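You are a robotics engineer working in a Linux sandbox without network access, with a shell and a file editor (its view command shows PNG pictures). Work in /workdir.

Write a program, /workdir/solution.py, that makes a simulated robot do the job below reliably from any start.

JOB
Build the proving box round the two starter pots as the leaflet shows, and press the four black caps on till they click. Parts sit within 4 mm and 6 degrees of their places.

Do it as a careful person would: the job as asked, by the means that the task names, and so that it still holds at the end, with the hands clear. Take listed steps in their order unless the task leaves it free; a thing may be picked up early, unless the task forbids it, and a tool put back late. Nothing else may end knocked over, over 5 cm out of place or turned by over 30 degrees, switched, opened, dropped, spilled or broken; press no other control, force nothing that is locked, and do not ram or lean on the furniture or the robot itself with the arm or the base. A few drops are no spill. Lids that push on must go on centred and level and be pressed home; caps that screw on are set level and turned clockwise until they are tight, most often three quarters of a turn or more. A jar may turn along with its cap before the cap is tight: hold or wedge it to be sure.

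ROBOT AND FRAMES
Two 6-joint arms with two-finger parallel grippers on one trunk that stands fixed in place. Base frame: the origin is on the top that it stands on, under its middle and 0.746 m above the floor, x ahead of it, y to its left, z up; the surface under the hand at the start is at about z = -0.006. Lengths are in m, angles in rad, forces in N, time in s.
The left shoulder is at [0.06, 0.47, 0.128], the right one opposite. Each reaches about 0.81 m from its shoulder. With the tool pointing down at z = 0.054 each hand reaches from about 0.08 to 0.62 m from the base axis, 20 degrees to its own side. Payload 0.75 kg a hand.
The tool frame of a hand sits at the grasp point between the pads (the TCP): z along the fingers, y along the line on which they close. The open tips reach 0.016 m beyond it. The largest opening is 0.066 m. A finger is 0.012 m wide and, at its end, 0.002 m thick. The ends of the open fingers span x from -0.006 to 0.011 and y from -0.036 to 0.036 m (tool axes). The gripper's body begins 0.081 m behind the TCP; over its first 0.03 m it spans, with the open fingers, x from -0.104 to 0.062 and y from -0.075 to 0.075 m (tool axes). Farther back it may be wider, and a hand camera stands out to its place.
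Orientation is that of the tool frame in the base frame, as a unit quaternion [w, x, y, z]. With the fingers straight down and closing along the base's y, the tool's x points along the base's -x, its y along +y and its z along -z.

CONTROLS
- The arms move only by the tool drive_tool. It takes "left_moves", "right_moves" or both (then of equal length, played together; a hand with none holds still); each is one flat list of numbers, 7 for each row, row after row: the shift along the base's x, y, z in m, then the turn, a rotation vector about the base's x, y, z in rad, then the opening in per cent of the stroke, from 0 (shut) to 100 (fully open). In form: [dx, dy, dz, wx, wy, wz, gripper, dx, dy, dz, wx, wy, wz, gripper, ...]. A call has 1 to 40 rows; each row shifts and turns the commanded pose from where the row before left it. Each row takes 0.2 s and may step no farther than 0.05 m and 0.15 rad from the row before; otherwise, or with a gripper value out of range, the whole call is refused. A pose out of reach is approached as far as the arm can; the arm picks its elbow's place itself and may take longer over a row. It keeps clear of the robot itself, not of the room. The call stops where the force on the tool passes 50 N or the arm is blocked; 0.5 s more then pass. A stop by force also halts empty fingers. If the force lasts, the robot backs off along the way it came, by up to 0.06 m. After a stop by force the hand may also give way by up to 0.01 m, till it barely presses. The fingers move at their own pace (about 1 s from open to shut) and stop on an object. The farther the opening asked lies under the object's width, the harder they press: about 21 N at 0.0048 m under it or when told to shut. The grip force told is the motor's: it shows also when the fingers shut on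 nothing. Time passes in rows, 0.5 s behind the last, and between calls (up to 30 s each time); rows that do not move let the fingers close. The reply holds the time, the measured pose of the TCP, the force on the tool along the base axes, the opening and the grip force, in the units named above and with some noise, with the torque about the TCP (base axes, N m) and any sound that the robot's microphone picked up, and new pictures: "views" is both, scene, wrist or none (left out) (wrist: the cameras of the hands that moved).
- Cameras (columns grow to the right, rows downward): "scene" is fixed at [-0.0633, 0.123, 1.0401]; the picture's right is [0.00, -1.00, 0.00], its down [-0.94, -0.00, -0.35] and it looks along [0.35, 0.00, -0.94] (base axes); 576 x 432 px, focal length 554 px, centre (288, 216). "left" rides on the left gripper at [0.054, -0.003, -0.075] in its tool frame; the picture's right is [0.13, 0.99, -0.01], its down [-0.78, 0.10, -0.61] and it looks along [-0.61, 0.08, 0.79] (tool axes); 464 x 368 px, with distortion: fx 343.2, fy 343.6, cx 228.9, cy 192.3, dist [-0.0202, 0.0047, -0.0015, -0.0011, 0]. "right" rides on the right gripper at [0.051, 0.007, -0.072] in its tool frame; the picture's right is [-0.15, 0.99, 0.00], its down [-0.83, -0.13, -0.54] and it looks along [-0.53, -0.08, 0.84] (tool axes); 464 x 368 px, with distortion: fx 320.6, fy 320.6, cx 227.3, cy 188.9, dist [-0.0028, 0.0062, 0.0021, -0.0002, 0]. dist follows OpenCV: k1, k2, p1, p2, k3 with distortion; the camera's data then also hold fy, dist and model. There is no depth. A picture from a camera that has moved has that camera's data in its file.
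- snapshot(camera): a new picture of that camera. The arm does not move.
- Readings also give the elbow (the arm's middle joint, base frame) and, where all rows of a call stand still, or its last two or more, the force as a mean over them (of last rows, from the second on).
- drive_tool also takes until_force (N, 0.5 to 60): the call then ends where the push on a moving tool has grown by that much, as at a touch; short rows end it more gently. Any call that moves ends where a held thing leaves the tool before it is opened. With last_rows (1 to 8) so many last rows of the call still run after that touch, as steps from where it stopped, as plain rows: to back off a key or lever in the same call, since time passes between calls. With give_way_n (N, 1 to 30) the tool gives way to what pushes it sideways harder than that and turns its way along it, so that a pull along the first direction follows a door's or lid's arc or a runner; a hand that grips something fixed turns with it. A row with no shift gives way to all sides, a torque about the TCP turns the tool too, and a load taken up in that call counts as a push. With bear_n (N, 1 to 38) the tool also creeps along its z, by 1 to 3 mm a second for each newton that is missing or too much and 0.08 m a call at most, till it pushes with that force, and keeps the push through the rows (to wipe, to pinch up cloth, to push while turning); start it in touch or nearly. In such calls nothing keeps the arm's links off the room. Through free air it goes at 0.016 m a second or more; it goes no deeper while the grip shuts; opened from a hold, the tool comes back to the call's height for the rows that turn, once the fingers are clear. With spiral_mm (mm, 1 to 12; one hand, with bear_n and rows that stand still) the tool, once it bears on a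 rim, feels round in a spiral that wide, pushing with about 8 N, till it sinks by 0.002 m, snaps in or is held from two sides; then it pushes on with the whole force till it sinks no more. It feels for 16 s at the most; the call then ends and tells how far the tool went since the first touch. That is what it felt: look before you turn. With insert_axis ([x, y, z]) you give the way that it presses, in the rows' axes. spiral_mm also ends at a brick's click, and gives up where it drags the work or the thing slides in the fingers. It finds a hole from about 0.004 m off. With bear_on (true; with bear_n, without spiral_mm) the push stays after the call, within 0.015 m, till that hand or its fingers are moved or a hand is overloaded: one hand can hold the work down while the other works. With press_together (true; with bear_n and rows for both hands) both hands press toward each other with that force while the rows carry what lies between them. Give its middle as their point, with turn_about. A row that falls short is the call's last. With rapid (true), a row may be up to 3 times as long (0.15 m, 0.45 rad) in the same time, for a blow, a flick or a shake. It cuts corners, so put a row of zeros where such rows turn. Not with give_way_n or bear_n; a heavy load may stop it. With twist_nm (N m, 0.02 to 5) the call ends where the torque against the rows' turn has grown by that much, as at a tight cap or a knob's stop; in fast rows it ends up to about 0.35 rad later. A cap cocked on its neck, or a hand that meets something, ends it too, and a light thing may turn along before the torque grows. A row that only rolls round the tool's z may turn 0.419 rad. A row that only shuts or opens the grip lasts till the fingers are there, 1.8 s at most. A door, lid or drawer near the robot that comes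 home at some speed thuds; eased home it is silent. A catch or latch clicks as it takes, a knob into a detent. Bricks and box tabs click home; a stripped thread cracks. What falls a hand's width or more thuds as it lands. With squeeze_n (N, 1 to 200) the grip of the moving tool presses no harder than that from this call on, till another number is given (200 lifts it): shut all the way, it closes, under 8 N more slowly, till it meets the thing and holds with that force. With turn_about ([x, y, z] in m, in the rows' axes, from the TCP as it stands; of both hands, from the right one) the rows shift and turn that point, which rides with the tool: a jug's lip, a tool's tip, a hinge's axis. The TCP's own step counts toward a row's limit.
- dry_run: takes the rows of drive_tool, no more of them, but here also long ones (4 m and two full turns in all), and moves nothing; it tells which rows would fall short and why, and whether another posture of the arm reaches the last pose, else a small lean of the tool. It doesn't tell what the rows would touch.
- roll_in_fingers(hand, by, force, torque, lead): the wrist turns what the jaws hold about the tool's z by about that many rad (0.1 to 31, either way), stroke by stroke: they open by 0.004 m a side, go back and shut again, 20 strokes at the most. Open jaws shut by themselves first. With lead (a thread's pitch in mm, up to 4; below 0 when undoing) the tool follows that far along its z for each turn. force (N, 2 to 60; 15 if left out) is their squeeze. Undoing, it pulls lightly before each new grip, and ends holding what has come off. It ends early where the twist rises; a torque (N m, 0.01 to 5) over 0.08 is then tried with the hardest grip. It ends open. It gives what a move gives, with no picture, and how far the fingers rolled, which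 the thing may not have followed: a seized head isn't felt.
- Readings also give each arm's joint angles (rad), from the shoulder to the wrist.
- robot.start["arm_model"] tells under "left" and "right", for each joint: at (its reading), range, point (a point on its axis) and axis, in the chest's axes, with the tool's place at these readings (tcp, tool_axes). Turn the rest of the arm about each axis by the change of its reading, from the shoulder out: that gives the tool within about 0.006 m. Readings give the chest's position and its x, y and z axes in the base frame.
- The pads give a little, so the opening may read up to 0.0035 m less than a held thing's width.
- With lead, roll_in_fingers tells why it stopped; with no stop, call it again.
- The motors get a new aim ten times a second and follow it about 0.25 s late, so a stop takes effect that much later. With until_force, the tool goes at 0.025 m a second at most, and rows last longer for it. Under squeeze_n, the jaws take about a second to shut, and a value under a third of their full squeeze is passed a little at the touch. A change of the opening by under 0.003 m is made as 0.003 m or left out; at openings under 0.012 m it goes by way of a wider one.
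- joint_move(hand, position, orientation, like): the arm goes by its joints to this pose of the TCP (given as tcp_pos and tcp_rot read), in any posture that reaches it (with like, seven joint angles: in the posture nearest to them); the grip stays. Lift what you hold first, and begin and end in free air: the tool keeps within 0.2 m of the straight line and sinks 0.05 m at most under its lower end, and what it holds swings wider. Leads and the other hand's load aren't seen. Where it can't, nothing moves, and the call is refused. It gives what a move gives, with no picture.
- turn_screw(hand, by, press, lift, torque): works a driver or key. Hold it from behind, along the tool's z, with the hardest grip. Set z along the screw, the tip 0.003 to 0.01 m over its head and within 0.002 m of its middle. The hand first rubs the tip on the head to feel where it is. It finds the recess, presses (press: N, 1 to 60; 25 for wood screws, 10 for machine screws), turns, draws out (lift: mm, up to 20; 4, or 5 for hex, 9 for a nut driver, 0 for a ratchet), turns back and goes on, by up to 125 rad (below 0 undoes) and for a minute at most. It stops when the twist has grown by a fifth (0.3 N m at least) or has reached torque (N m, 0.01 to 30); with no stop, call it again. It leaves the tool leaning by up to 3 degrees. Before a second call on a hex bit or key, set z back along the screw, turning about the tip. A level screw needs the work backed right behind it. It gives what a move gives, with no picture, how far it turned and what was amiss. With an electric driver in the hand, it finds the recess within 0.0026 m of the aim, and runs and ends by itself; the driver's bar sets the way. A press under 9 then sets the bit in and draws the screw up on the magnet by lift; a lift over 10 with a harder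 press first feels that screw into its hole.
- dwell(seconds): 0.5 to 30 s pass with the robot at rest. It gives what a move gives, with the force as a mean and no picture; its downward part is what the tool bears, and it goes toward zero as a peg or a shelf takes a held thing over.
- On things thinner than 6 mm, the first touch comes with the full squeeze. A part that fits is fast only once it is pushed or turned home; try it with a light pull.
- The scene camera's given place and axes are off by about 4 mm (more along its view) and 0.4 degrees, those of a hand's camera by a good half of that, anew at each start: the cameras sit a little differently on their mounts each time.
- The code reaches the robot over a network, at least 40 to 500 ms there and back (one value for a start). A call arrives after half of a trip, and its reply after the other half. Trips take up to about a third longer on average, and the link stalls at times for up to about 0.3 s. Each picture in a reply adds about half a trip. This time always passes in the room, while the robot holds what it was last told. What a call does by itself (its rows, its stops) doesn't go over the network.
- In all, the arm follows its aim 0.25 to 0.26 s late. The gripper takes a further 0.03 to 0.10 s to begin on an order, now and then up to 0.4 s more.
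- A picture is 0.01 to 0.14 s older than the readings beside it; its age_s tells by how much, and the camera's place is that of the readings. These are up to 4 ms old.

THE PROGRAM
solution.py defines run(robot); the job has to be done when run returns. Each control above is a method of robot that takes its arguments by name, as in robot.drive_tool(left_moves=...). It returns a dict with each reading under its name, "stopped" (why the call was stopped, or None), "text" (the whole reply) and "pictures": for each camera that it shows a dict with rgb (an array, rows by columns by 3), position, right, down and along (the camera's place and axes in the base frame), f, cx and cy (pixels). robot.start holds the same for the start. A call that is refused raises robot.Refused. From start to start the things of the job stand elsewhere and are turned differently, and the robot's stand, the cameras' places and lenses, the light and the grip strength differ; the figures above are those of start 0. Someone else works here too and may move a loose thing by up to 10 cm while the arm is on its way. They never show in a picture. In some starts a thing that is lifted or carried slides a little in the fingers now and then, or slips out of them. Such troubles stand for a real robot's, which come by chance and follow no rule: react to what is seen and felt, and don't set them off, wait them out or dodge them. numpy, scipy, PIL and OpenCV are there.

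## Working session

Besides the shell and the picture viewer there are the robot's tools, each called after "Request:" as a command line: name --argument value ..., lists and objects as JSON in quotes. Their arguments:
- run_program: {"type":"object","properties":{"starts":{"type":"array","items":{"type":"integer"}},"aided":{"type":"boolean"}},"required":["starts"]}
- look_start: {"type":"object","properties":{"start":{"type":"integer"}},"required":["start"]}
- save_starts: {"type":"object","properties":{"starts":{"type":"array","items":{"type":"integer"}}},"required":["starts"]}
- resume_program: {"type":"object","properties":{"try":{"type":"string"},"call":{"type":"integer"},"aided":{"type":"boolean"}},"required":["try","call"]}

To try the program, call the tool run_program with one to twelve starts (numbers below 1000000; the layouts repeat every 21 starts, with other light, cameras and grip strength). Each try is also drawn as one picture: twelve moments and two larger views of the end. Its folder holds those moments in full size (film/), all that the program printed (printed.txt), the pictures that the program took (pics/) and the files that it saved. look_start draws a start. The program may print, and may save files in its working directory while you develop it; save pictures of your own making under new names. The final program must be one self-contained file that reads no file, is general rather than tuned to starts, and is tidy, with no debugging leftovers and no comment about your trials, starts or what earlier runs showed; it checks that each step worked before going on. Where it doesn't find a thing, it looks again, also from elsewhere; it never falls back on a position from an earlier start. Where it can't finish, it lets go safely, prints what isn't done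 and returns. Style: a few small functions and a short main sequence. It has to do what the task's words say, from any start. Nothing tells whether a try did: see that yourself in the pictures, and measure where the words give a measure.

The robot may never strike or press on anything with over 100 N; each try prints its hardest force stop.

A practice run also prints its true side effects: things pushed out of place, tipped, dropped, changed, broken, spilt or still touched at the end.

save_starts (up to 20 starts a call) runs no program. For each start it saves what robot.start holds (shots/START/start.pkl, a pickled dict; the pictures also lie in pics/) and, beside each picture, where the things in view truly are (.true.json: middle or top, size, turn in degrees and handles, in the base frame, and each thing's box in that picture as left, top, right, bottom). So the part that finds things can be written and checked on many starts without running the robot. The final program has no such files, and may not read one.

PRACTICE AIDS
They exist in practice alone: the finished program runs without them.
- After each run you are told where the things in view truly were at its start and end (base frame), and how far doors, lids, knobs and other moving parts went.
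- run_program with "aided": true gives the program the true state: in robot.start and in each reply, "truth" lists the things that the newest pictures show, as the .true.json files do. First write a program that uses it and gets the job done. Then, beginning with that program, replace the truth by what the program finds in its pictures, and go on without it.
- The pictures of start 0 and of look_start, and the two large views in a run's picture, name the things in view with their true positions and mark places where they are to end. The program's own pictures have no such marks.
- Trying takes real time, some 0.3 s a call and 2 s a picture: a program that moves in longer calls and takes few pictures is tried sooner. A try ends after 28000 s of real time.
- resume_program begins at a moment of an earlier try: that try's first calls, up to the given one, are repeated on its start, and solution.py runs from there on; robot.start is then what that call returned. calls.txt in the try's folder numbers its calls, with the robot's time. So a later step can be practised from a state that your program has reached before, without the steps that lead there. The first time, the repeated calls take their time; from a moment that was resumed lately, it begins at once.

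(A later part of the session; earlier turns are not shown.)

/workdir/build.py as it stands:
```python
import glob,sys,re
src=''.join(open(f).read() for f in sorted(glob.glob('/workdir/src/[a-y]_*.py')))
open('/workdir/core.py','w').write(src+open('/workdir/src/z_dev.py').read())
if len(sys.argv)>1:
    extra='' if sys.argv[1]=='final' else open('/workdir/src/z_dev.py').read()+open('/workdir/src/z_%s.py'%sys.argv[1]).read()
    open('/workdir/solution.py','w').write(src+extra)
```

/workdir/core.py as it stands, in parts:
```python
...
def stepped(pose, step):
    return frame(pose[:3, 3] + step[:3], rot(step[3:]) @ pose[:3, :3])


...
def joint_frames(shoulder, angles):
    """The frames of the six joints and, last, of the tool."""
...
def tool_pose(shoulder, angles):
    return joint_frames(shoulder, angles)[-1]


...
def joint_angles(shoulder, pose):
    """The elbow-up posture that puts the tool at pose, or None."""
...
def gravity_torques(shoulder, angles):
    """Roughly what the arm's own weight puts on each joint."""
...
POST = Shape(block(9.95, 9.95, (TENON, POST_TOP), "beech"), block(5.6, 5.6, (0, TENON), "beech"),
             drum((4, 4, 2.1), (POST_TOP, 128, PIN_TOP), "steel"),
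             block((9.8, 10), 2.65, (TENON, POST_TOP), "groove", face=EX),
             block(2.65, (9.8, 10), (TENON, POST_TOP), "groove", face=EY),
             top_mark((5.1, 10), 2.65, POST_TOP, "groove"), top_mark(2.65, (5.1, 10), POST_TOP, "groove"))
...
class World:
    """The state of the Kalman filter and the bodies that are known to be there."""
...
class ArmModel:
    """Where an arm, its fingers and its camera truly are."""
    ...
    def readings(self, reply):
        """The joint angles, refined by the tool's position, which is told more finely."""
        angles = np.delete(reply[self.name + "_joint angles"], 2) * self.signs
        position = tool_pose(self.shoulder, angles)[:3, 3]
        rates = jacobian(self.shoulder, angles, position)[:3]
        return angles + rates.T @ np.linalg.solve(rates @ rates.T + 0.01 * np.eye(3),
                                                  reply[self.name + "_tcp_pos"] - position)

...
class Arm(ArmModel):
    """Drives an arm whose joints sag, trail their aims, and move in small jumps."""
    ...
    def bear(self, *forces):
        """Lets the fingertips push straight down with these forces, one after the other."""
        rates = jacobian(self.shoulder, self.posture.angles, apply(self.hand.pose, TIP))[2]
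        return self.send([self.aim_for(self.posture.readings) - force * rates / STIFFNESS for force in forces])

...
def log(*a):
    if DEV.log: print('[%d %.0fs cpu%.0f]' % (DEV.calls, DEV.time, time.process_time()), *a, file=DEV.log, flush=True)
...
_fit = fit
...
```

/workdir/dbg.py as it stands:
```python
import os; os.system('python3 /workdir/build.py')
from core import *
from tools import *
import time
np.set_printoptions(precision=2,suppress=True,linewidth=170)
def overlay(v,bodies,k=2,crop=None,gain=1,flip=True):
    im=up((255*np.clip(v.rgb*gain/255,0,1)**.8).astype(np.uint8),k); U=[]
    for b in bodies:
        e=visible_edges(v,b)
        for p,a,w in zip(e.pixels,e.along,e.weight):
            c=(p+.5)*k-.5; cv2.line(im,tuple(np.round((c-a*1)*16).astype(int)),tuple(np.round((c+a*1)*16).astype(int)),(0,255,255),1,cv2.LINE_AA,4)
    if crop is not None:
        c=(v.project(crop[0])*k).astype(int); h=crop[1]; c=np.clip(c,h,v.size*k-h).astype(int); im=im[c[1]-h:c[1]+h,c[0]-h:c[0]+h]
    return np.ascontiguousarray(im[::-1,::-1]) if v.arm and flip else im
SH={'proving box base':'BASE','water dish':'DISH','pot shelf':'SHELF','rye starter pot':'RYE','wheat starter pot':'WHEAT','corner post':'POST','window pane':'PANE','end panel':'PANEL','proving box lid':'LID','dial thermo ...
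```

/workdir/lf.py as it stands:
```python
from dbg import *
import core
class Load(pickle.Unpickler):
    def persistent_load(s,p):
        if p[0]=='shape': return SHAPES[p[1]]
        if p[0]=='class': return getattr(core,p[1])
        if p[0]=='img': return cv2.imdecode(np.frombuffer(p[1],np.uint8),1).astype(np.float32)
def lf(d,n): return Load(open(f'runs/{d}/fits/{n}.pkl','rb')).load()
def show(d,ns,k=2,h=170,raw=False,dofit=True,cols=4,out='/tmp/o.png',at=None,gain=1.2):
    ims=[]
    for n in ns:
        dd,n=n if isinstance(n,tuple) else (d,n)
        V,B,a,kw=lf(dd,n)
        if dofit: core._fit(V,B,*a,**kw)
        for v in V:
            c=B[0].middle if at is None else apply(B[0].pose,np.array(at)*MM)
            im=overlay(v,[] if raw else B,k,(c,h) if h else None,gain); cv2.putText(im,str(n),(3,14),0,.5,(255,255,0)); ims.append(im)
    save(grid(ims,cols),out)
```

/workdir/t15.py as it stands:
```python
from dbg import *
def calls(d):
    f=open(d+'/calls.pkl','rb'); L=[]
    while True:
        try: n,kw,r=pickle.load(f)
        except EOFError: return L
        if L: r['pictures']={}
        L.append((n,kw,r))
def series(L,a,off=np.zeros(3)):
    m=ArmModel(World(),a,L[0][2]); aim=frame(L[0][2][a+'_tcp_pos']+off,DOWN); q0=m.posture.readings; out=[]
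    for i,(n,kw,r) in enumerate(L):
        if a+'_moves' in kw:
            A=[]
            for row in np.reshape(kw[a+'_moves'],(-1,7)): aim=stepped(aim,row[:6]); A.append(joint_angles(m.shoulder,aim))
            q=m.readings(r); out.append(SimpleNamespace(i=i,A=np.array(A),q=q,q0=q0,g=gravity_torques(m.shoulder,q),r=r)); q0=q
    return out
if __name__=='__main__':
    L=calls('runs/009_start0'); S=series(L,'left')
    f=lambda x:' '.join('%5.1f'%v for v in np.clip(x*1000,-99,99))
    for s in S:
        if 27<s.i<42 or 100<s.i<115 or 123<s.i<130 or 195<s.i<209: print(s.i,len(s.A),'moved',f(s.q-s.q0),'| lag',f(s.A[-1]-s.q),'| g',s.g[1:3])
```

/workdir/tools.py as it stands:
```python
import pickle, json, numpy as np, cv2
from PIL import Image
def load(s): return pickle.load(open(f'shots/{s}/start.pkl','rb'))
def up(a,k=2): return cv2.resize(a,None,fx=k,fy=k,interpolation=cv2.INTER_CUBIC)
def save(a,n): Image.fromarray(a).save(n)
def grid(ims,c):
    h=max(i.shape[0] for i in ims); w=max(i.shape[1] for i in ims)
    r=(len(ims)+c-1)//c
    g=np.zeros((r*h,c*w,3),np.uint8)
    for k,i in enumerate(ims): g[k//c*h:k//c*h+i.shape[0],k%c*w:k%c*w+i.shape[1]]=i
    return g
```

```bash
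cd /workdir; cat > sl.sh <<'EOF'
#!/bin/bash
# usage: sl.sh run  [from-pattern] [to-pattern] : compact log without fits
sed -n "/${2:-.}/,/${3:-ZZZZ}/p" runs/$1/dev.txt | sed -E 's/^\[([0-9]+) [0-9]+s cpu[0-9]+\] */\1 /; s/ +/ /g; s/\[ /[/g; s/\. / /g; s/\.\]/]/g; s/ \]/]/g; s/-0 /0 /g; s/,//g'
EOF
chmod +x sl.sh; ./sl.sh 011_start0 | grep -v 'fit#.* ok\|settle' | cut -c1-110 | sed 's/ gap.*//' | head -120
```

```text
26 PLAN water dish left 0.01 lean 0
33 picked
44 hover [0.8 0.7 8.6] [0.7 -0.5 0.2] F [-3.5 1.3 -1.6]
45 dipped [-0.5 -0.5 0.3] [-0.2 0.1 0.3] F [-4.2 4.3 3.9]
46 down [-0.1 0.5 0.1] [0 0 -0.2] F [1.4 -0.7 5.0]
51 FINAL [-0.3 -1.3 1] [0.6 -0.1 -0.1] F [-0.4 1.7 -3.9]
51 PLAN pot shelf left 0.00 lean 0
60 picked
66 hover [0.3 0.5 9.4] [0 -0.1 0.1] F [-0.7 -0.6 0.8]
67 dipped [-0.4 -1.2 0.2] [-1.1 0.6 0.1] F [-5.3 4.5 5.2]
68 down [0.1 0.5 -0.1] [-0.1 0 -0] F [5.8 -6.7 2.5]
73 FINAL [0.2 0.9 0.2] [0.4 0 0] F [-0.9 -0.4 -4.9]
73 PLAN rye pot left 0.00 lean 0
81 picked
87 hover [0 0.5 8.2] [0.2 0.1 0] F [-1.6 1.7 -1.3]
88 dipped [-1.3 -0.6 0.4] [-0.7 0.8 0.1] F [-3.5 4.7 3.7]
89 down [-0.4 0 0.4] [0.1 -0.2 0.2] F [6.4 -6.3 1.5]
94 FINAL [-0.2 -0.5 0] [-0.6 0 0.8] F [-0.1 0.3 -4.4]
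94 PLAN wheat pot left 0.00 lean 0
102 picked
109 hover [0.1 0.3 8.8] [0 0.2 0.1] F [-1.4 1.1 -1.2]
110 dipped [0.2 -0.4 -0] [-0.9 0.7 0.2] F [-4.2 5.2 2.3]
111 down [0.5 0 -0.1] [0 0 -0.1] F [5.3 -7.9 3.2]
116 FINAL [-0.2 0 -0.3] [-0.8 0.3 0.9] F [0.4 -0.9 -4.1]
116 PLAN post 4 left 0.06 lean 8
126 picked
141 hover [0.7 -0.2 19.6] [-0.2 -0.4 -0.6] F [9.1 -5.2 -0.1]
142 dipped [-0.5 -0.7 11.7] [-0.9 0.1 -0.7] F [-0.1 -0.4 2.1]
143 down [-0.5 -0.5 0.4] [0 0.1 -0.2] F [6.3 -3.9 2.7]
148 FINAL [-0.1 0.1 -0.1] [-0.1 -0.1 -0] F [0.1 0.0 -4.5]
148 PLAN post 1 left 0.20 lean 15
156 picked
163 hover [0.6 1.3 21] [0.3 0.4 0.1] F [-1.6 1.8 0.2]
164 dipped [-0.4 -0.3 9.2] [-1.2 1.1 0.2] F [-1.6 1.5 0.8]
165 down [-0.1 0.4 0] [0 0 0.3] F [6.0 -4.4 3.3]
170 FINAL [-0.2 0.3 -0.2] [-0.1 0.1 -0.4] F [-0.6 -0.9 -4.2]
170 PLAN post 2 right 0.25 lean 23
178 picked
188 hover [-0.7 -0.1 21.2] [-0.4 -0.3 -0.2] F [-6.2 -10.9 -2.7]
189 dipped [0 0.3 8.9] [-0.6 -1.2 -0.2] F [-1.0 -5.0 1.7]
190 down [-0.6 0.6 -0.3] [0 0.1 -0] F [5.7 10.8 2.2]
195 FINAL [0.1 0.5 -0.2] [0.3 -0.2 0.2] F [-0.2 1.2 -5.0]
195 PLAN post 3 right 0.37 lean 30
203 picked
217 hover [-0.7 0.2 20.6] [-0.5 0.1 0.2] F [3.0 4.1 -0.4]
218 dipped [0.8 -0.2 11.5] [-0.8 -0.6 0.3] F [-1.4 -2.2 2.0]
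219 down [-0.9 0.7 0] [0.1 0.1 0.1] F [8.7 9.7 0.7]
224 FINAL [-0.4 -0.1 0.2] [-0.2 -0.1 0.3] F [8.1 11.9 1.2]
224 PLAN left end panel left 0.14 lean 15
233 picked
240 hover [0.3 0.4 105.8] [0.4 -0.1 -0.1] F [3.3 -2.4 1.7]
241 dipped [1.3 1.8 100.7] [-0.3 0.2 0.1] F [-4.0 3.1 7.8]
251 hover [0 -0.2 105.5] [0.9 -0.3 0.4] F [1.8 -1.0 -0.6]
252 dipped [0.9 1.7 100.6] [0.3 0.1 0.3] F [-5.1 4.5 6.7]
265 hover [0.3 0 105.1] [0.2 -0.4 -0.6] F [-2.7 1.5 -2.2]
266 dipped [1.2 1.6 97.8] [-0.4 0.2 -0.8] F [-5.3 4.8 4.6]
269 fit#87 POST lr BAD 0.40/142/4.8 [0 0 0] [0 0 0]
275 hover [-0.5 -0.1 104.9] [1.2 -0.4 -0.2] F [-2.0 1.5 -2.3]
276 dipped [-0.1 1.7 97.6] [0.3 0.3 -0.2] F [-5.3 4.5 3.5]
277 down [11.4 9.4 18.9] [2.9 -1.7 -0.3] F [-5.3 -0.1 22.6]
282 fit#90 POST lr BAD 0.22/39/0.9 [0 0 0] [0 0 0]
282 fit#91 POST lr BAD 0.17/114/2.2 [0 0 0] [0 0 0]
282 fit#92 PANEL lr BAD 0.23/54/2.8 [0 0 0] [0 0 0]
282 fit#93 PANEL lr BAD 0.05/32/1.6 [0 0 0] [0 0 0]
282 FINAL [0 0 6.3] [0 0 -0] F [0.8 0.9 -5.6]
287 bear 4 [1.4 0.2 -2.1] [2.49 -1.75 1.96] []
288 bear 4 [1.4 0.2 -2.1] [0.54 -0.65 0.46] []
289 bear 6 [1.4 0.2 -2.1] [-0.29 -0.13 1.63] []
291 PLAN right end panel left 0.96 lean 38
298 picked
309 hover [-0.7 0.2 105.4] [0.7 -0.6 -0.1] F [3.7 -9.5 0.9]
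310 dipped [-0.9 0.6 93.5] [0.1 0.6 -0.1] F [-1.4 3.6 0.0]
311 down [-0.3 0.3 0.1] [0.3 -0.1 0.2] F [-1.3 0.0 4.5]
316 FINAL [0.1 0 -0.4] [-0.2 -0.3 0] F [-0.8 0.5 -4.6]
316 PLAN back pane left 1.13 lean 38
324 picked
329 fit#108 POST lr BAD 0.43/38/0.8 [0 0 0] [0 0 0]
330 hover [-0.2 0.4 104.2] [0.4 0.1 -0] F [0.7 0.1 -0.1]
331 dipped [-0.7 0.7 94.3] [-0.6 0.4 0.2] F [0.0 1.2 1.5]
332 down [1.3 0.5 -0.4] [0.1 -0.2 0.1] F [2.2 -1.1 5.6]
337 FINAL [-0.3 1 -0.2] [0.5 -1.9 -1] F [-0.7 -0.5 -5.4]
337 PLAN front pane right 1.27 lean 45
345 picked
356 hover [-0.1 0.5 105.9] [-0.3 0.2 -0.1] F [4.1 7.8 2.3]
357 dipped [-0.3 1.1 94.2] [-0.5 -0.6 -0.3] F [-3.7 -9.0 -2.7]
358 down [-0.2 -0.4 8.7] [-0.2 0.2 -0] F [1.3 2.1 2.7]
363 FINAL [0 0 -0.1] [0.5 -0.1 0] F [5.1 11.9 0.0]
363 PLAN lid left 0.03 lean 0
371 picked
377 fit#127 POST lr BAD 0.00/0/0.0 [0 0 0] [0 0 0]
383 hover [-0.1 -0.3 24] [0 -0.3 -0.2] F [-0.5 0.3 -3.3]
384 dipped [-0.2 -1.1 11.4] [-1.7 0.8 -0.2] F [-4.5 6.6 -4.2]
385 down [0.7 0.7 2.3] [0.4 -0.4 0] F [6.2 -6.1 4.6]
390 fit#133 POST lr BAD 0.00/0/0.0 [0 0 0] [0 0 0]
390 FINAL [0.7 0.7 2.1] [-0.3 -0.1 0.1] F [-0.7 0.3 -4.4]
390 PLAN cap 4 left 0.00 lean 0
398 picked
413 hover [0.3 0.3 19.2] [0.1 -1.6 0.1] F [1.8 -2.1 1.5]
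414 dipped [0.5 0 5.4] [-1.8 -0.7 0.1] F [-4.2 3.7 -1.5]
415 down [0.6 1.4 4.1] [0.5 -0.3 0.2] F [8.2 -3.9 5.2]
420 FINAL [0.4 0.3 3.4] [0.5 -1 0.1] F [-1.5 0.5 -4.4]
425 bear 12 [0.7 -0.5 0.8] [-0.27 0.71 7.71] []
426 bear 20 [0.7 -0.4 0.7] [-0.15 0.25 16.65] []
427 bear 28 [0.6 -0.4 0.6] [-0.11 0.11 22.77] []
428 TEXT heard: snap
428 bear 36 [0.9 -0.5 -0.1] [3.44 -2.2 32.14] ['heard: snap']
429 bear 44 [1.3 -0.5 -0.1] [3.26 -1.46 40.28] []
```

View /workdir/runs/011_start0/film.png

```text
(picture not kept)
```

```bash
cd /workdir
./sl.sh 011_start2 'PLAN post' | grep -v 'fit#.* ok\|settle\|picked' | cut -c1-110 | sed 's/ gap.*//'; ./sl.sh 011_start0 'left end panel' dipped | cut -c1-100
```

```text
112 PLAN post 2 right 0.01 lean 0
134 hover [-1 0.8 22.3] [0 0.2 0] F [0.2 0.3 -4.4]
135 dipped [0.9 -0.8 10.4] [-1.2 -1.1 0] F [-0.6 -1.0 0.9]
136 down [0.6 -0.3 -0.6] [0 0 -0.1] F [5.3 4.6 0.8]
141 FINAL [0.6 0.2 0.2] [0.1 -0.2 -0.1] F [0.5 0.3 -3.2]
141 PLAN post 3 right 0.01 lean 0
164 hover [-0.3 0.4 21.2] [0 0.6 0.2] F [-0.2 1.1 -2.1]
165 dipped [0.3 -0.4 11.5] [-0.9 0 0.1] F [-1.8 -1.0 1.0]
166 down [-0.3 0.3 -0.4] [0 0.1 0.2] F [6.9 5.5 2.2]
171 FINAL [0 -0.1 -0] [0.1 0.1 -0.2] F [2.5 0.9 -3.0]
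171 PLAN post 1 right 0.02 lean 8
195 hover [2 0.3 21.9] [-0.1 -0.3 0.6] F [-2.6 -5.8 -3.4]
196 dipped [2.5 -0.8 17] [-0.6 -0.8 0.8] F [-1.1 -3.8 6.2]
209 hover [-0.5 0 20.8] [0 0 1.3] F [1.3 3.4 -0.3]
210 dipped [0.5 -0.6 12.6] [-0.4 -0.7 1.2] F [-0.5 -1.7 1.7]
211 down [0.1 0.3 -0.1] [0 0 0.1] F [4.9 10.0 1.1]
216 FINAL [0.5 0.4 0.1] [0.3 -0.1 -0.3] F [0.0 1.2 -3.9]
216 PLAN post 4 right 0.21 lean 15
240 hover [-0.5 1.5 22.9] [0 -0.3 -0.5] F [0.2 -0.2 -0.8]
241 dipped [1.3 -0.4 8.9] [-0.9 -1.5 -0.3] F [-8.0 -8.6 -2.4]
242 down [0.6 -0.5 -1] [0 -0.2 0.2] F [7.6 11.8 1.8]
247 FINAL [-0.2 0.3 -0.3] [0.3 0 0.3] F [0.5 0.4 -3.6]
247 PLAN right end panel right 0.02 lean 0
262 fit#76 POST rl BAD 0.00/0/0.0 [0 0 0] [0 0 0]
263 hover [0 -0.7 108.7] [0 0.3 0.1] F [6.4 6.3 3.4]
264 dipped [-0.6 0.2 97.7] [-1.1 -0.6 0.1] F [-1.4 -1.7 0.1]
265 down [-0.6 0.7 -0] [0.2 0.2 -0.1] F [1.1 1.6 5.4]
270 fit#80 POST rl BAD 0.00/0/0.0 [0 0 0] [0 0 0]
270 FINAL [-0.7 0 0.2] [0.1 0.1 -0.2] F [-0.2 0.4 -3.5]
270 PLAN left end panel right 0.39 lean 23
284 fit#86 POST rl BAD 0.44/9/2.1 [0 0 0] [0 0 0]
284 hover [-0.1 -0.4 107.8] [0.1 0.1 0] F [4.8 15.4 5.6]
285 dipped [0.1 1 105] [0.2 -0.2 -0] F [-1.2 -6.2 4.9]
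295 hover [0.4 -0.4 110.9] [0.2 0.2 0] F [0.6 1.3 2.9]
296 dipped [0.2 1.2 105.2] [0.3 -0.4 0] F [-4.6 -11.1 2.6]
304 hover [-0.3 0.3 109.3] [-0.1 0.5 -0.2] F [3.8 10.5 2.2]
305 dipped [-1.7 1.4 105.4] [0.1 0.3 0] F [-3.2 -8.5 2.0]
313 hover [-0.2 -0.4 107.7] [0.2 0.6 0.1] F [0.0 -1.1 -2.5]
314 dipped [-0.4 0.1 105.7] [0.2 0.4 -0.1] F [-1.1 -3.3 4.1]
320 hover [-0.2 0.5 108.1] [0.1 0.1 -0.5] F [2.7 4.0 0.5]
321 dipped [-1.4 2.3 106] [0.4 -0.3 -0.7] F [-3.7 -7.5 3.6]
324 fit#106 POST rl BAD 0.20/9/2.5 [0 0 0] [0 0 0]
324 fit#107 POST rl BAD 0.40/12/0.7 [0 0 0] [0 0 0]
325 hover [-0.3 -0.1 108.4] [0.2 0.1 0.1] F [6.2 16.4 5.9]
326 dipped [-1 1.4 105] [0.2 -0.3 -0.1] F [-1.0 -3.1 4.2]
329 fit#110 POST rl BAD 0.27/6/1.0 [0 0 0] [0 0 0]
330 hover [-0.2 -0.5 109.8] [-0.1 -0.2 -0.5] F [-2.5 -8.6 -3.5]
331 dipped [-1.6 0 96.8] [-0.7 -1.1 -0.3] F [1.4 2.8 3.2]
332 down [-4.5 3.3 14.4] [1.3 1.6 0.4] F [1.1 5.2 11.3]
337 fit#114 POST rl BAD 0.30/44/3.1 [0 0 0] [0 0 0]
337 fit#115 POST rl BAD 0.00/0/0.0 [0 0 0] [0 0 0]
337 FINAL [-2.5 -0.1 9.6] [0.3 0 0.2] F [0.9 2.2 -3.1]
342 bear 4 [1.9 -1.4 2.9] [0.89 1.68 4.0] []
343 bear 4 [1.9 -1.5 2.8] [2.21 4.04 4.29] []
344 bear 6 [2.2 -3.4 2.4] [-0.06 -1.6 3.66] []
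346 PLAN front pane right 0.02 lean 0
361 fit#120 POST rl BAD 0.29/38/5.2 [0 0 0] [0 0 0]
361 fit#121 POST rl BAD 0.00/0/0.0 [0 0 0] [0 0 0]
361 hover [-0.3 -0.1 108.7] [-0.5 0.2 -0.4] F [4.8 10.3 4.3]
362 dipped [-1.3 0.5 102.3] [-0.8 -0.3 -0.3] F [-3.7 -6.9 2.1]
365 fit#124 POST rl BAD 0.29/36/3.9 [0 0 0] [0 0 0]
365 fit#125 POST rl BAD 0.00/0/0.0 [0 0 0] [0 0 0]
366 hover [-0.2 0.6 109.8] [0 0.1 0.1] F [-2.2 -3.2 -4.5]
367 dipped [-0.8 1.1 102.5] [-0.4 -0.5 0.1] F [-4.3 -8.2 0.6]
370 fit#128 POST rl BAD 0.33/36/5.1 [0 0 0] [0 0 0]
370 fit#129 POST rl BAD 0.00/0/0.0 [0 0 0] [0 0 0]
370 hover [0.4 -0.4 109.1] [-0.2 0.3 -0.3] F [0.5 1.0 -4.3]
371 dipped [-1.5 1.8 102.6] [-0.3 0 -0.3] F [-1.8 -3.9 2.3]
374 fit#132 POST rl BAD 0.37/36/3.2 [0 0 0] [0 0 0]
374 fit#133 POST rl BAD 0.00/0/0.0 [0 0 0] [0 0 0]
376 hover [0.2 -0.1 108.8] [-0.1 -0.1 0] F [4.0 5.7 2.6]
377 dipped [-1.9 1.1 102.3] [-0.3 -0.3 0.2] F [-3.4 -7.7 1.9]
380 fit#136 POST rl BAD 0.33/36/4.3 [0 0 0] [0 0 0]
380 fit#137 POST rl BAD 0.00/0/0.0 [0 0 0] [0 0 0]
380 hover [-0.6 -0.1 109.3] [-0.3 0.1 -0] F [0.6 2.1 -4.9]
381 dipped [-3.2 0.8 102.5] [-0.6 -0.1 -0] F [-2.0 -3.3 3.1]
384 fit#140 POST rl BAD 0.34/37/3.3 [0 0 0] [0 0 0]
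384 fit#141 POST rl BAD 0.00/0/0.0 [0 0 0] [0 0 0]
388 hover [-0.5 0.3 109.1] [0.5 0.6 -0.1] F [4.9 11.4 2.4]
389 dipped [-2.1 1.1 102.1] [0.1 0.2 -0.1] F [-2.3 -3.9 1.3]
392 fit#144 POST rl BAD 0.39/35/4.4 [0 0 0] [0 0 0]
392 fit#145 POST rl BAD 0.00/0/0.0 [0 0 0] [0 0 0]
400 hover [-0.6 -0.1 109.5] [0.5 0.9 -0.1] F [4.1 6.4 2.0]
401 dipped [-1.5 0.9 101.8] [0 0.1 -0.1] F [-3.6 -7.5 -1.6]
404 fit#149 POST rl BAD 0.00/0/0.0 [0 0 0] [0 0 0]
410 hover [0.2 0.4 107.5] [0.2 0.8 -0] F [3.7 7.5 2.4]
411 dipped [-1.2 0.6 101.3] [-0.2 0.4 -0] F [-3.7 -7.3 -2.3]
412 down [9.4 14.2 25.7] [2.3 0.9 -1] F [0.9 -10.0 34.8]
417 fit#152 POST rl BAD 0.15/28/1.3 [0 0 0] [0 0 0]
417 fit#153 POST rl BAD 0.00/0/0.0 [0 0 0] [0 0 0]
417 FINAL [0 0.2 7.6] [-2.2 0 -1.3] F [0.6 0.2 -3.1]
423 bear 4 [-0.3 -0.2 0.6] [0.77 1.47 2.33] []
424 bear 4 [-0.3 -0.2 0.6] [0.58 1.71 1.77] []
425 bear 6 [-1.2 -1 0.2] [-1.77 -2.2 1.01] []
427 PLAN back pane right 0.16 lean 15
443 fit#158 POST rl BAD 0.00/0/0.0 [0 0 0] [0 0 0]
443 fit#159 POST rl BAD 0.31/66/2.6 [0 0 0] [0 0 0]
445 hover [0 0.5 110.2] [0.2 0.3 -0.2] F [7.8 6.7 0.5]
446 dipped [2.1 0.9 96.3] [-0.9 -0.8 -0.2] F [-7.1 -8.5 -5.0]
447 down [-1.2 2.4 7.7] [0.8 0.7 0.3] F [2.1 -0.2 13.0]
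452 fit#162 POST rl BAD 0.00/0/0.0 [0 0 0] [0 0 0]
452 fit#163 POST rl BAD 0.32/94/3.6 [0 0 0] [0 0 0]
452 FINAL [-0.1 1 7] [-0.5 0 0.1] F [3.0 4.8 -0.7]
458 bear 4 [-2.2 -0.7 3] [-0.66 -0.56 0.59] []
459 bear 4 [-2 -0.6 3] [3.21 3.94 2.48] []
460 bear 6 [-2.6 -0.6 2.2] [4.56 5.11 5.81] []
462 PLAN lid left 0.41 lean 30
466 fit#165 LID l BAD 0.00/0/0.0 [0 0 0] [0 0 0]
466 fit#166 LID l BAD 0.00/0/0.0 [0 0 0] [0 0 0]
466 Traceback (most recent call last):
 File "solution.py" line 1437 in run
 try: run1(robot)
 ~~~~^^^^^^^
 File "solution.py" line 1460 in run1
 ~~~~^^^^^^
 File "solution.py" line 1276 in pick
 raise Trouble("it is not where it was")
<run_path>.Trouble: it is not where it was

224 PLAN left end panel left 0.14 lean 15
227 fit#71 PANEL l ok 0.63/54/1.1 [2.3 -0.3 0.2] [0.3 -1.6 -0.4]
228 settle [1.3 -0.1 0.4] -> [1.3 -0.1 0.4] 0
230 settle [1.2 1.1 2.9] -> [1.1 0.2 1.7] 1
233 fit#72 PANEL l ok 0.60/55/1.6 [2.9 -0.3 -0.2] [-0.1 -1.5 0.1]
233 picked gap 3.2 of 4.1
238 fit#73 BASE lr ok 0.90/61/0.9 [0 0 0] [0 0 0]
238 fit#74 POST lr ok 0.81/59/1.1 [0 0 0.1] [0 0 0.4]
238 fit#75 POST lr ok 0.73/136/2.0 [0.1 0.4 0.1] [0.1 0 -0.4]
238 fit#76 PANEL lr ok 0.79/179/0.9 [-0.1 0 -0] [0 -0.2 0]
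240 settle [0 -1.1 4.9] -> [0.4 -0.3 5] 2
240 hover [0.3 0.4 105.8] [0.4 -0.1 -0.1] F [3.3 -2.4 1.7] gap 3.2
241 dipped [1.3 1.8 100.7] [-0.3 0.2 0.1] F [-4.0 3.1 7.8] gap 3.2
```

```bash
cd /workdir && python3 - <<'EOF'
from lf import *
ims=[]
for d,n in (('011_start0',76),('011_start2',87),('011_start2',122)):
    V,B,a,kw=lf(d,n); core._fit(V,B,*a,**kw); w=B[0].world
    for v in V: ims.append(overlay(v,B+[b for b in w.bodies if b.shape is POST],1.4,None,1.3))
save(grid(ims,2),'/tmp/o.png')
EOF
```

```text
(no output)
```

View /tmp/o.png

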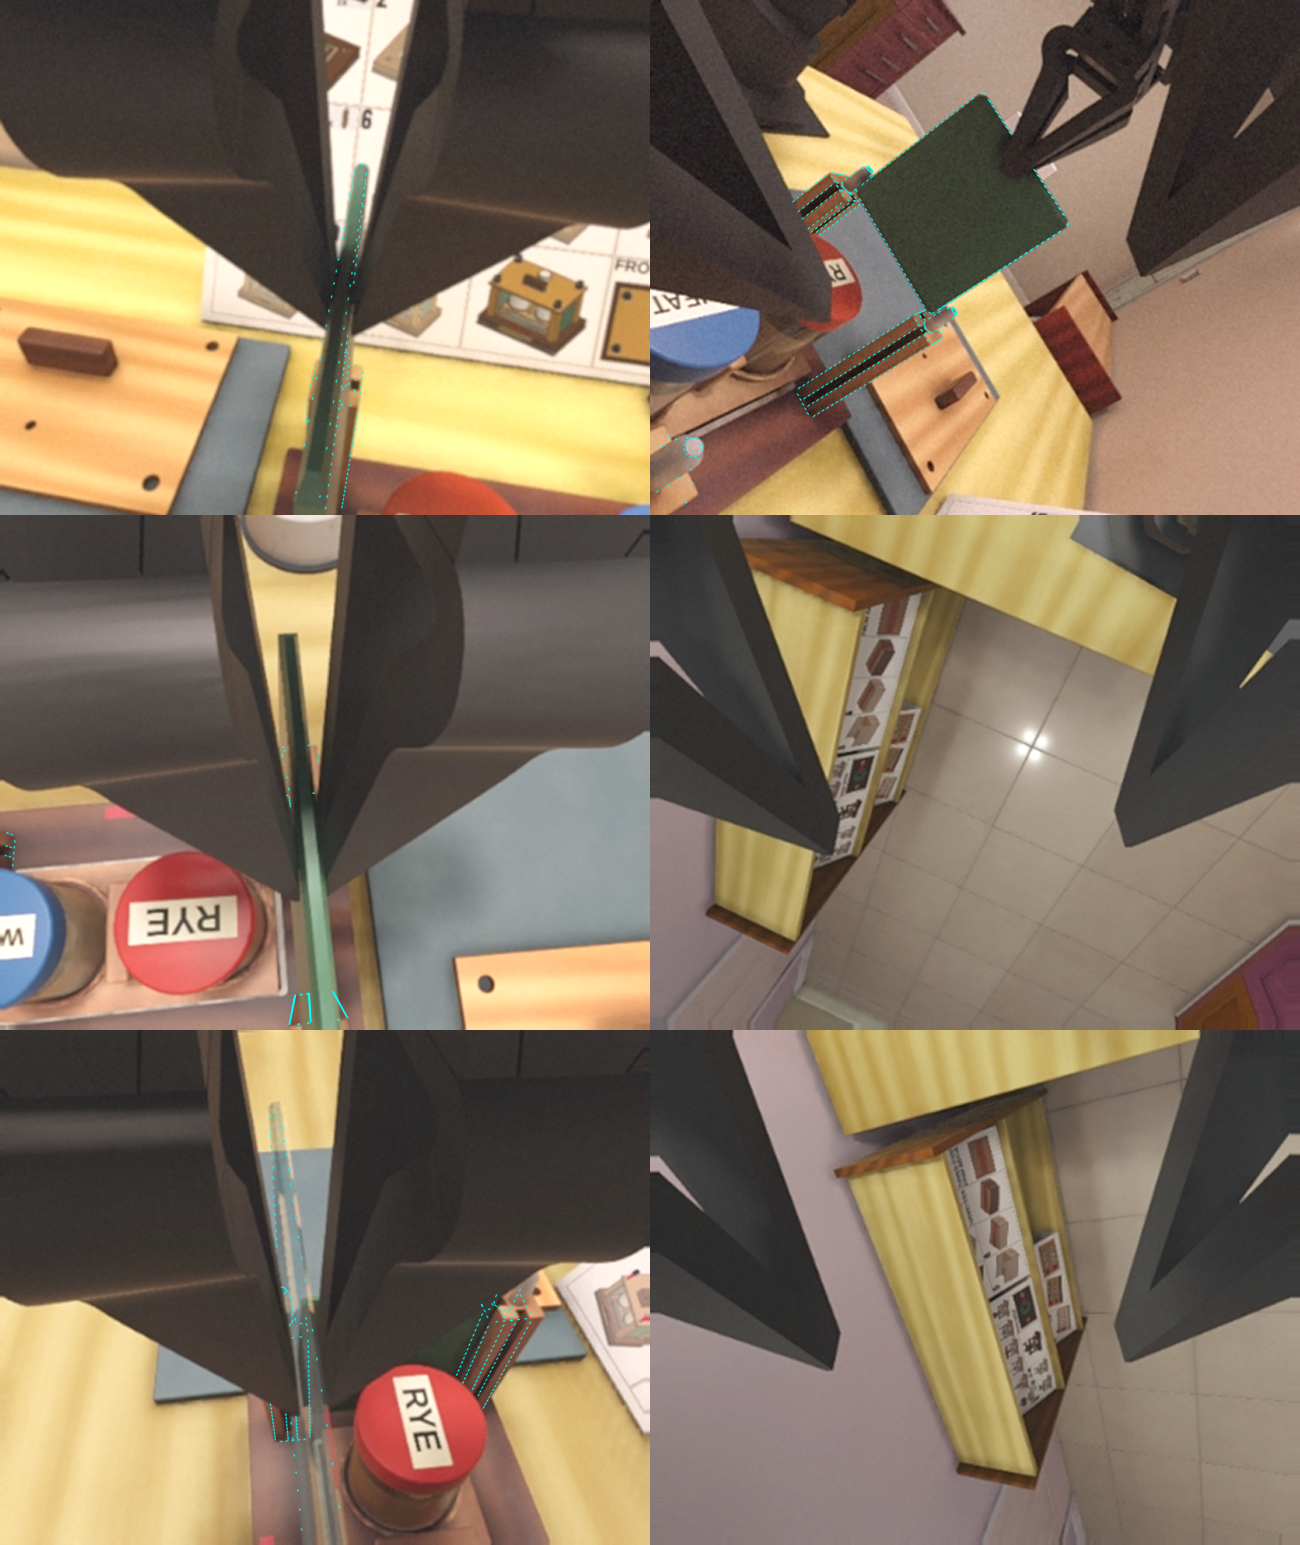

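```bash
cd /workdir && python3 - <<'EOF'
from t15 import *
L=calls('runs/011_start2'); m=ArmModel(World(),'left',L[0][2]); q0=m.posture.readings
off=tool_pose(m.shoulder,q0-.0026*gravity_torques(m.shoulder,q0))
aim=off
for i,(n,kw,r) in enumerate(L):
    if 'left_moves' in kw:
        A=[]
        for row in np.reshape(kw['left_moves'],(-1,7)): aim=stepped(aim,row[:6]); A.append(joint_angles(m.shoulder,aim))
        q=m.readings(r)
        if len(A)>8 and 100<i<300: print(i,len(A),'aim',A[-1],'q',q,'t %.0f'%r['time'],[l for l in r['text'].split('\n') if not l.startswith(('left_','right_','chest','time','truth'))][:2] if i>200 else '')
EOF
```

```text
101 39 aim [-1.44  0.36  1.52  1.06  1.05  0.26] q [-1.44  0.36  1.53  1.06  1.04  0.26] t 272 
113 40 aim [-0.09 -0.37  1.69 -0.01  1.8  -0.08] q [-0.1  -0.36  1.69 -0.01  1.8  -0.08] t 294 
124 37 aim [-1.65  0.52  1.35  1.05  1.29 -0.21] q [-1.64  0.53  1.35  1.04  1.29 -0.21] t 322 
142 40 aim [-0.09 -0.37  1.69 -0.01  1.8  -0.08] q [-0.09 -0.36  1.7  -0.01  1.81 -0.07] t 351 
152 40 aim [-1.43  0.58  1.02  0.87  1.36 -0.14] q [-1.42  0.58  1.04  0.86  1.36 -0.15] t 381 
172 37 aim [-0.09 -0.38  1.7  -0.01  1.8  -0.07] q [-0.1  -0.36  1.7  -0.    1.8  -0.08] t 411 
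181 40 aim [-1.83  0.52  1.62  1.23  1.81 -0.02] q [-1.83  0.4   1.64  1.27  1.84  0.1 ] t 442 
217 40 aim [-0.08 -0.41  1.74 -0.02  1.79 -0.07] q [-0.56 -0.33  1.29  0.48  2.19  0.32] t 487 ['left hand out of reach, approached as far as the arm can: row 28 (row 28: joint 5 at its end (1 is at the shoulder); short by 0.012 m and 0.105 rad)', "left joints allow a turn about the tool's z of: [2.618, -3.316]"]
227 23 aim [-0.57  0.26  1.92 -1.15  1.    0.8 ] q [-0.61 -0.31  1.25  0.57  2.19  0.41] t 511 ['left hand out of reach, approached as far as the arm can: row 2 (row 2: joint 5 at its end (1 is at the shoulder); short by 0.025 m and 0.122 rad)', "left joints allow a turn about the tool's z of: [2.618, -3.491]"]
248 31 aim [-0.04 -0.41  1.81 -0.04  1.68 -0.1 ] q [-0.61 -0.31  1.25  0.62  2.2   0.46] t 535 ['left hand out of reach, approached as far as the arm can: row 1 (row 1: joint 5 at its end (1 is at the shoulder); short by 0.033 m and 0.105 rad)', "left joints allow a turn about the tool's z of: [2.443, -3.491]"]
259 34 aim [-1.12  0.08  1.62 -0.12  0.77  0.07] q [-0.61 -0.31  1.24  0.64  2.2   0.48] t 564 ['left hand out of reach, approached as far as the arm can: row 1 (row 1: joint 5 at its end (1 is at the shoulder); short by 0.019 m and 0.105 rad)', "left joints allow a turn about the tool's z of: [2.443, -3.491]"]
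271 33 aim [-0.04 -0.46  1.91 -0.09  1.63 -0.15] q [0.61 0.3  0.28 1.09 1.64 1.46] t 584 ['left hand out of reach, approached as far as the arm can: row 10 (row 10: the arm is stretched; short by 0.045 m and 0.105 rad)', "left joints allow a turn about the tool's z of: [1.571, -4.538]"]
280 40 aim [-0.06  0.36  1.13 -0.42  1.72  0.37] q [0.63 0.33 0.21 1.09 1.63 1.49] t 605 ['left hand out of reach, approached as far as the arm can: row 1 (row 1: the arm is stretched; short by 0.04 m and 0.105 rad)', "left joints allow a turn about the tool's z of: [1.571, -4.538]"]
281 13 aim [-0.49  0.61  1.21 -1.18  1.96 -0.07] q [-0.13 -0.37  1.11  1.66  2.19  2.08] t 607 ['left hand out of reach, approached as far as the arm can: row 8 (row 8: joint 5 at its end (1 is at the shoulder); short by 0.009 m and 0.035 rad)', "left joints allow a turn about the tool's z of: [0.873, -5.061]"]
```

```bash
cd /workdir && grep -h TEXT runs/011_start2/dev.txt | head -3 | cut -c1-260; python3 - <<'EOF'
from t15 import *
L=calls('runs/011_start2'); m=ArmModel(World(),'left',L[0][2]); m2=ArmModel(World(),'right',L[0][2])
for i in (125,181,182):
    F=joint_frames(m.shoulder,m.readings(L[i][2])); print(i,'elbow',F[2][:3,3],'wrist',F[4][:3,3],'tcp',F[6][:3,3],'other',L[i][2]['right_tcp_pos'])
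ims=[cv2.resize(load(s)['pictures']['scene']['rgb'],(384,288)) for s in (1,2,3,5,7,8,11,13,14)]
save(grid(ims,3),'/tmp/o.png'); print([load(s)['pictures']['scene']['position'] for s in (1,2,3,5,7,8,11,13,14)])
EOF
```

```text
125 elbow [0.05 0.27 0.36] wrist [ 0.03 -0.02  0.26] tcp [ 0.19 -0.05  0.15] other [0.2934, -0.1785, 0.1501]
181 elbow [0.02 0.3  0.38] wrist [-0.05  0.04  0.25] tcp [0.15 0.07 0.22] other [0.2707, 0.0038, 0.1583]
182 elbow [0.02 0.3  0.38] wrist [-0.05  0.04  0.25] tcp [0.15 0.07 0.22] other [0.2707, 0.0038, 0.1583]
[array([0.09, 0.28, 1.07]), array([-0.38,  0.47,  0.78]), array([0.09, 1.05, 0.41]), array([-0.23,  0.72,  1.19]), array([-0.2 ,  0.29,  0.99]), array([-0.15,  0.02,  1.44]), array([0.03, 0.07, 1.06]), array([-0.9 ,  1.16,  1.49]), array([-0.05, -0.24,  0.94])]
```

View /tmp/o.png

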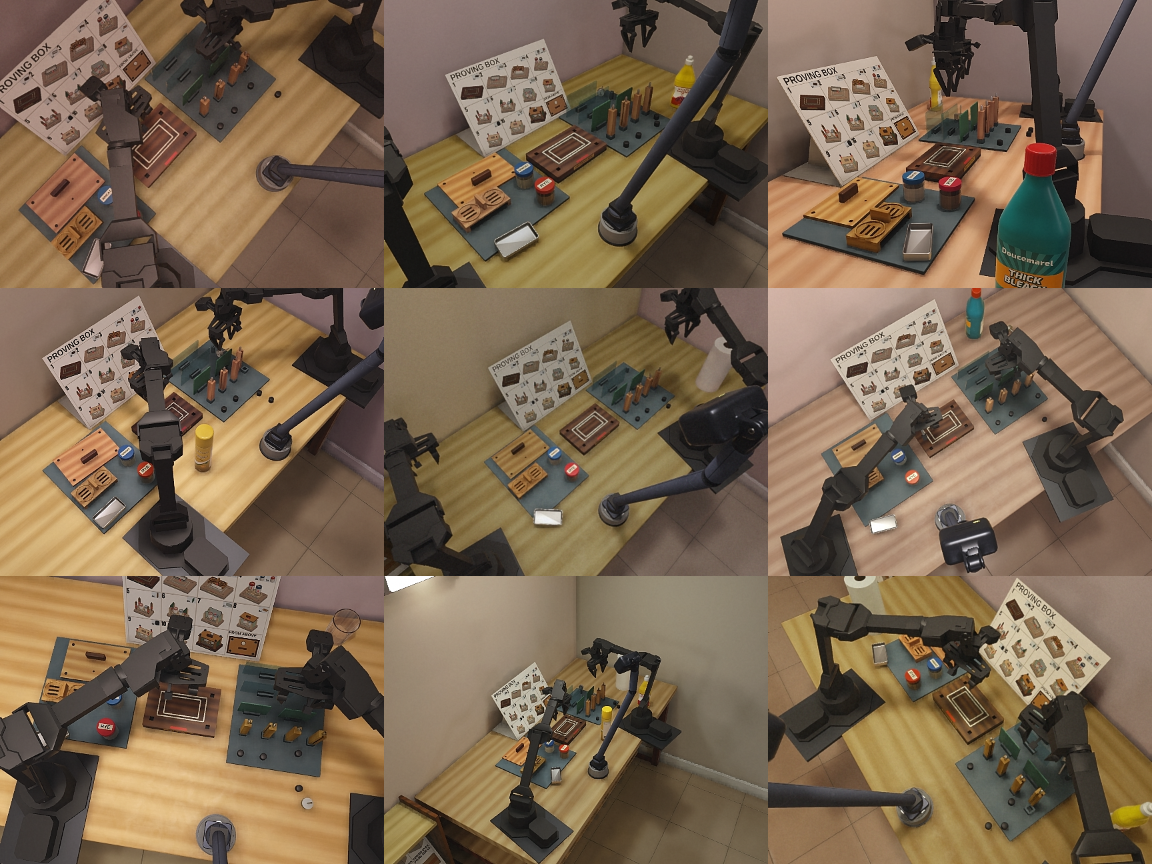

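```bash
cd /workdir
cat t9.py | head -30; python3 - <<'EOF'
from dbg import *
L=pickle.load(open('runs/006_start4/log.pkl','rb'))
print([(x[0] if isinstance(x,tuple) else type(x)) for x in L][:40])
EOF
```

```text
from dbg import *
import core,sys
def build(path,start=None,verbose=True):
    L=pickle.load(open(path,'rb'))
    if start is not None:
        s0=load(start); s0['truth']=json.load(open(f'shots/{start}/pics/000_scene.true.json'))['things']; L=[s0]+L
    w=World(); A={n:ArmModel(w,n,L[0]) for n in('left','right')}
    s=L[0]['truth'][0]['size'][0]/.22
    w.size.value=np.array([s]); w.covariance[0,0]=.002**2; z0=L[0]['truth'][0]['foot_top_z'][0]; lying=[]
    for t in L[0]['truth']:
        sh=getattr(core,SH[t['name']]); b=Body(w,[Link(w)],sh,True); b.t=t; b.name=SH[t['name']]
        R=rot(EZ*t['yaw']*DEG); tilt=t['tilt']
        if t['tilt']>170: R=R@rot(EX*np.pi); tilt=0
        elif t['tilt']>45: lying.append(b); tilt=2
        T=frame(t['centre']-R@sh.middle*s+EZ*(-.005-z0),R); dz=.6
        if t['tilt']<3:
            h=t['foot_top_z'][0]-z0; T[2,3]=-.005+(.01*s if h>.005 else 0); dz=.1*(h>.005)
        b.put(T,w.table); b.loosen((1,1,dz),(tilt,tilt,.6),frame(b.middle)); w.bodies.append(b)
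    base=w.bodies[0]; V=[]; fv=[]
    for i,r in enumerate(L):
        for a in A.values(): a.read(r)
        for n,p in r['pictures'].items():
            if n in A:
                v=A[n].view(p,Link(w)); v.i=i; V.append(v)
                if i==0: fv.append((v,[Body(w,v.chain[:2]+f.chain[-1:],f.shape) for f in A[n].fingers])); v.robot=fv[-1][1]
    w.values0,w.prior=w.remember(); w.L=L
    for v,f in fv:
        f=fit([v],f)
        if verbose: print('fingers',n,round(f.support,2),round(f.surprise,1))
    o=[]
[<class 'dict'>, <class 'dict'>, <class 'dict'>, <class 'dict'>, <class 'dict'>, <class 'dict'>, <class 'dict'>, <class 'dict'>, <class 'dict'>, <class 'dict'>, <class 'dict'>, <class 'dict'>, <class 'dict'>, <class 'dict'>, <class 'dict'>, <class 'dict'>, <class 'dict'>, <class 'dict'>, <class 'dict'>, <class 'dict'>, <class 'dict'>, <class 'dict'>, <class 'dict'>, <class 'dict'>, <class 'dict'>]
```

```bash
cd /workdir && python3 - <<'EOF'
from dbg import *
L=pickle.load(open('runs/006_start4/log.pkl','rb'))
print([(x.get('tag'),list(x['pictures'])) for x in L])
ims=[np.ascontiguousarray(p['rgb'][::-1,::-1]) for x in L if x.get('tag')=='survey' for n,p in x['pictures'].items() if n!='scene']
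print(len(ims),[np.round(p['position'],2).tolist() for x in L if x.get('tag')=='survey' for n,p in x['pictures'].items()])
save(grid(ims[-6:],3),'/tmp/o.png')
EOF
```

```text
[(None, ['scene', 'right', 'left']), ('', []), ('first', ['left']), ('', []), ('first', ['scene', 'right']), ('', []), ('', []), ('cal', ['left']), ('cal', ['left']), ('cal', ['left']), ('cal', ['left']), ('survey', ['left']), ('survey', ['left']), ('survey', ['left']), ('end', []), ('cal', ['right']), ('cal', ['right']), ('cal', ['right']), ('cal', ['right']), ('survey', ['right']), ('survey', ['right']), ('survey', ['right']), ('survey', ['right']), ('survey', ['right']), ('end', ['scene'])]
8 [[0.3, 0.45, 0.37], [0.16, 0.46, 0.38], [0.23, 0.41, 0.38], [0.3, -0.09, 0.34], [0.34, -0.18, 0.34], [0.36, -0.09, 0.35], [0.26, -0.06, 0.35], [0.19, -0.12, 0.35]]
```

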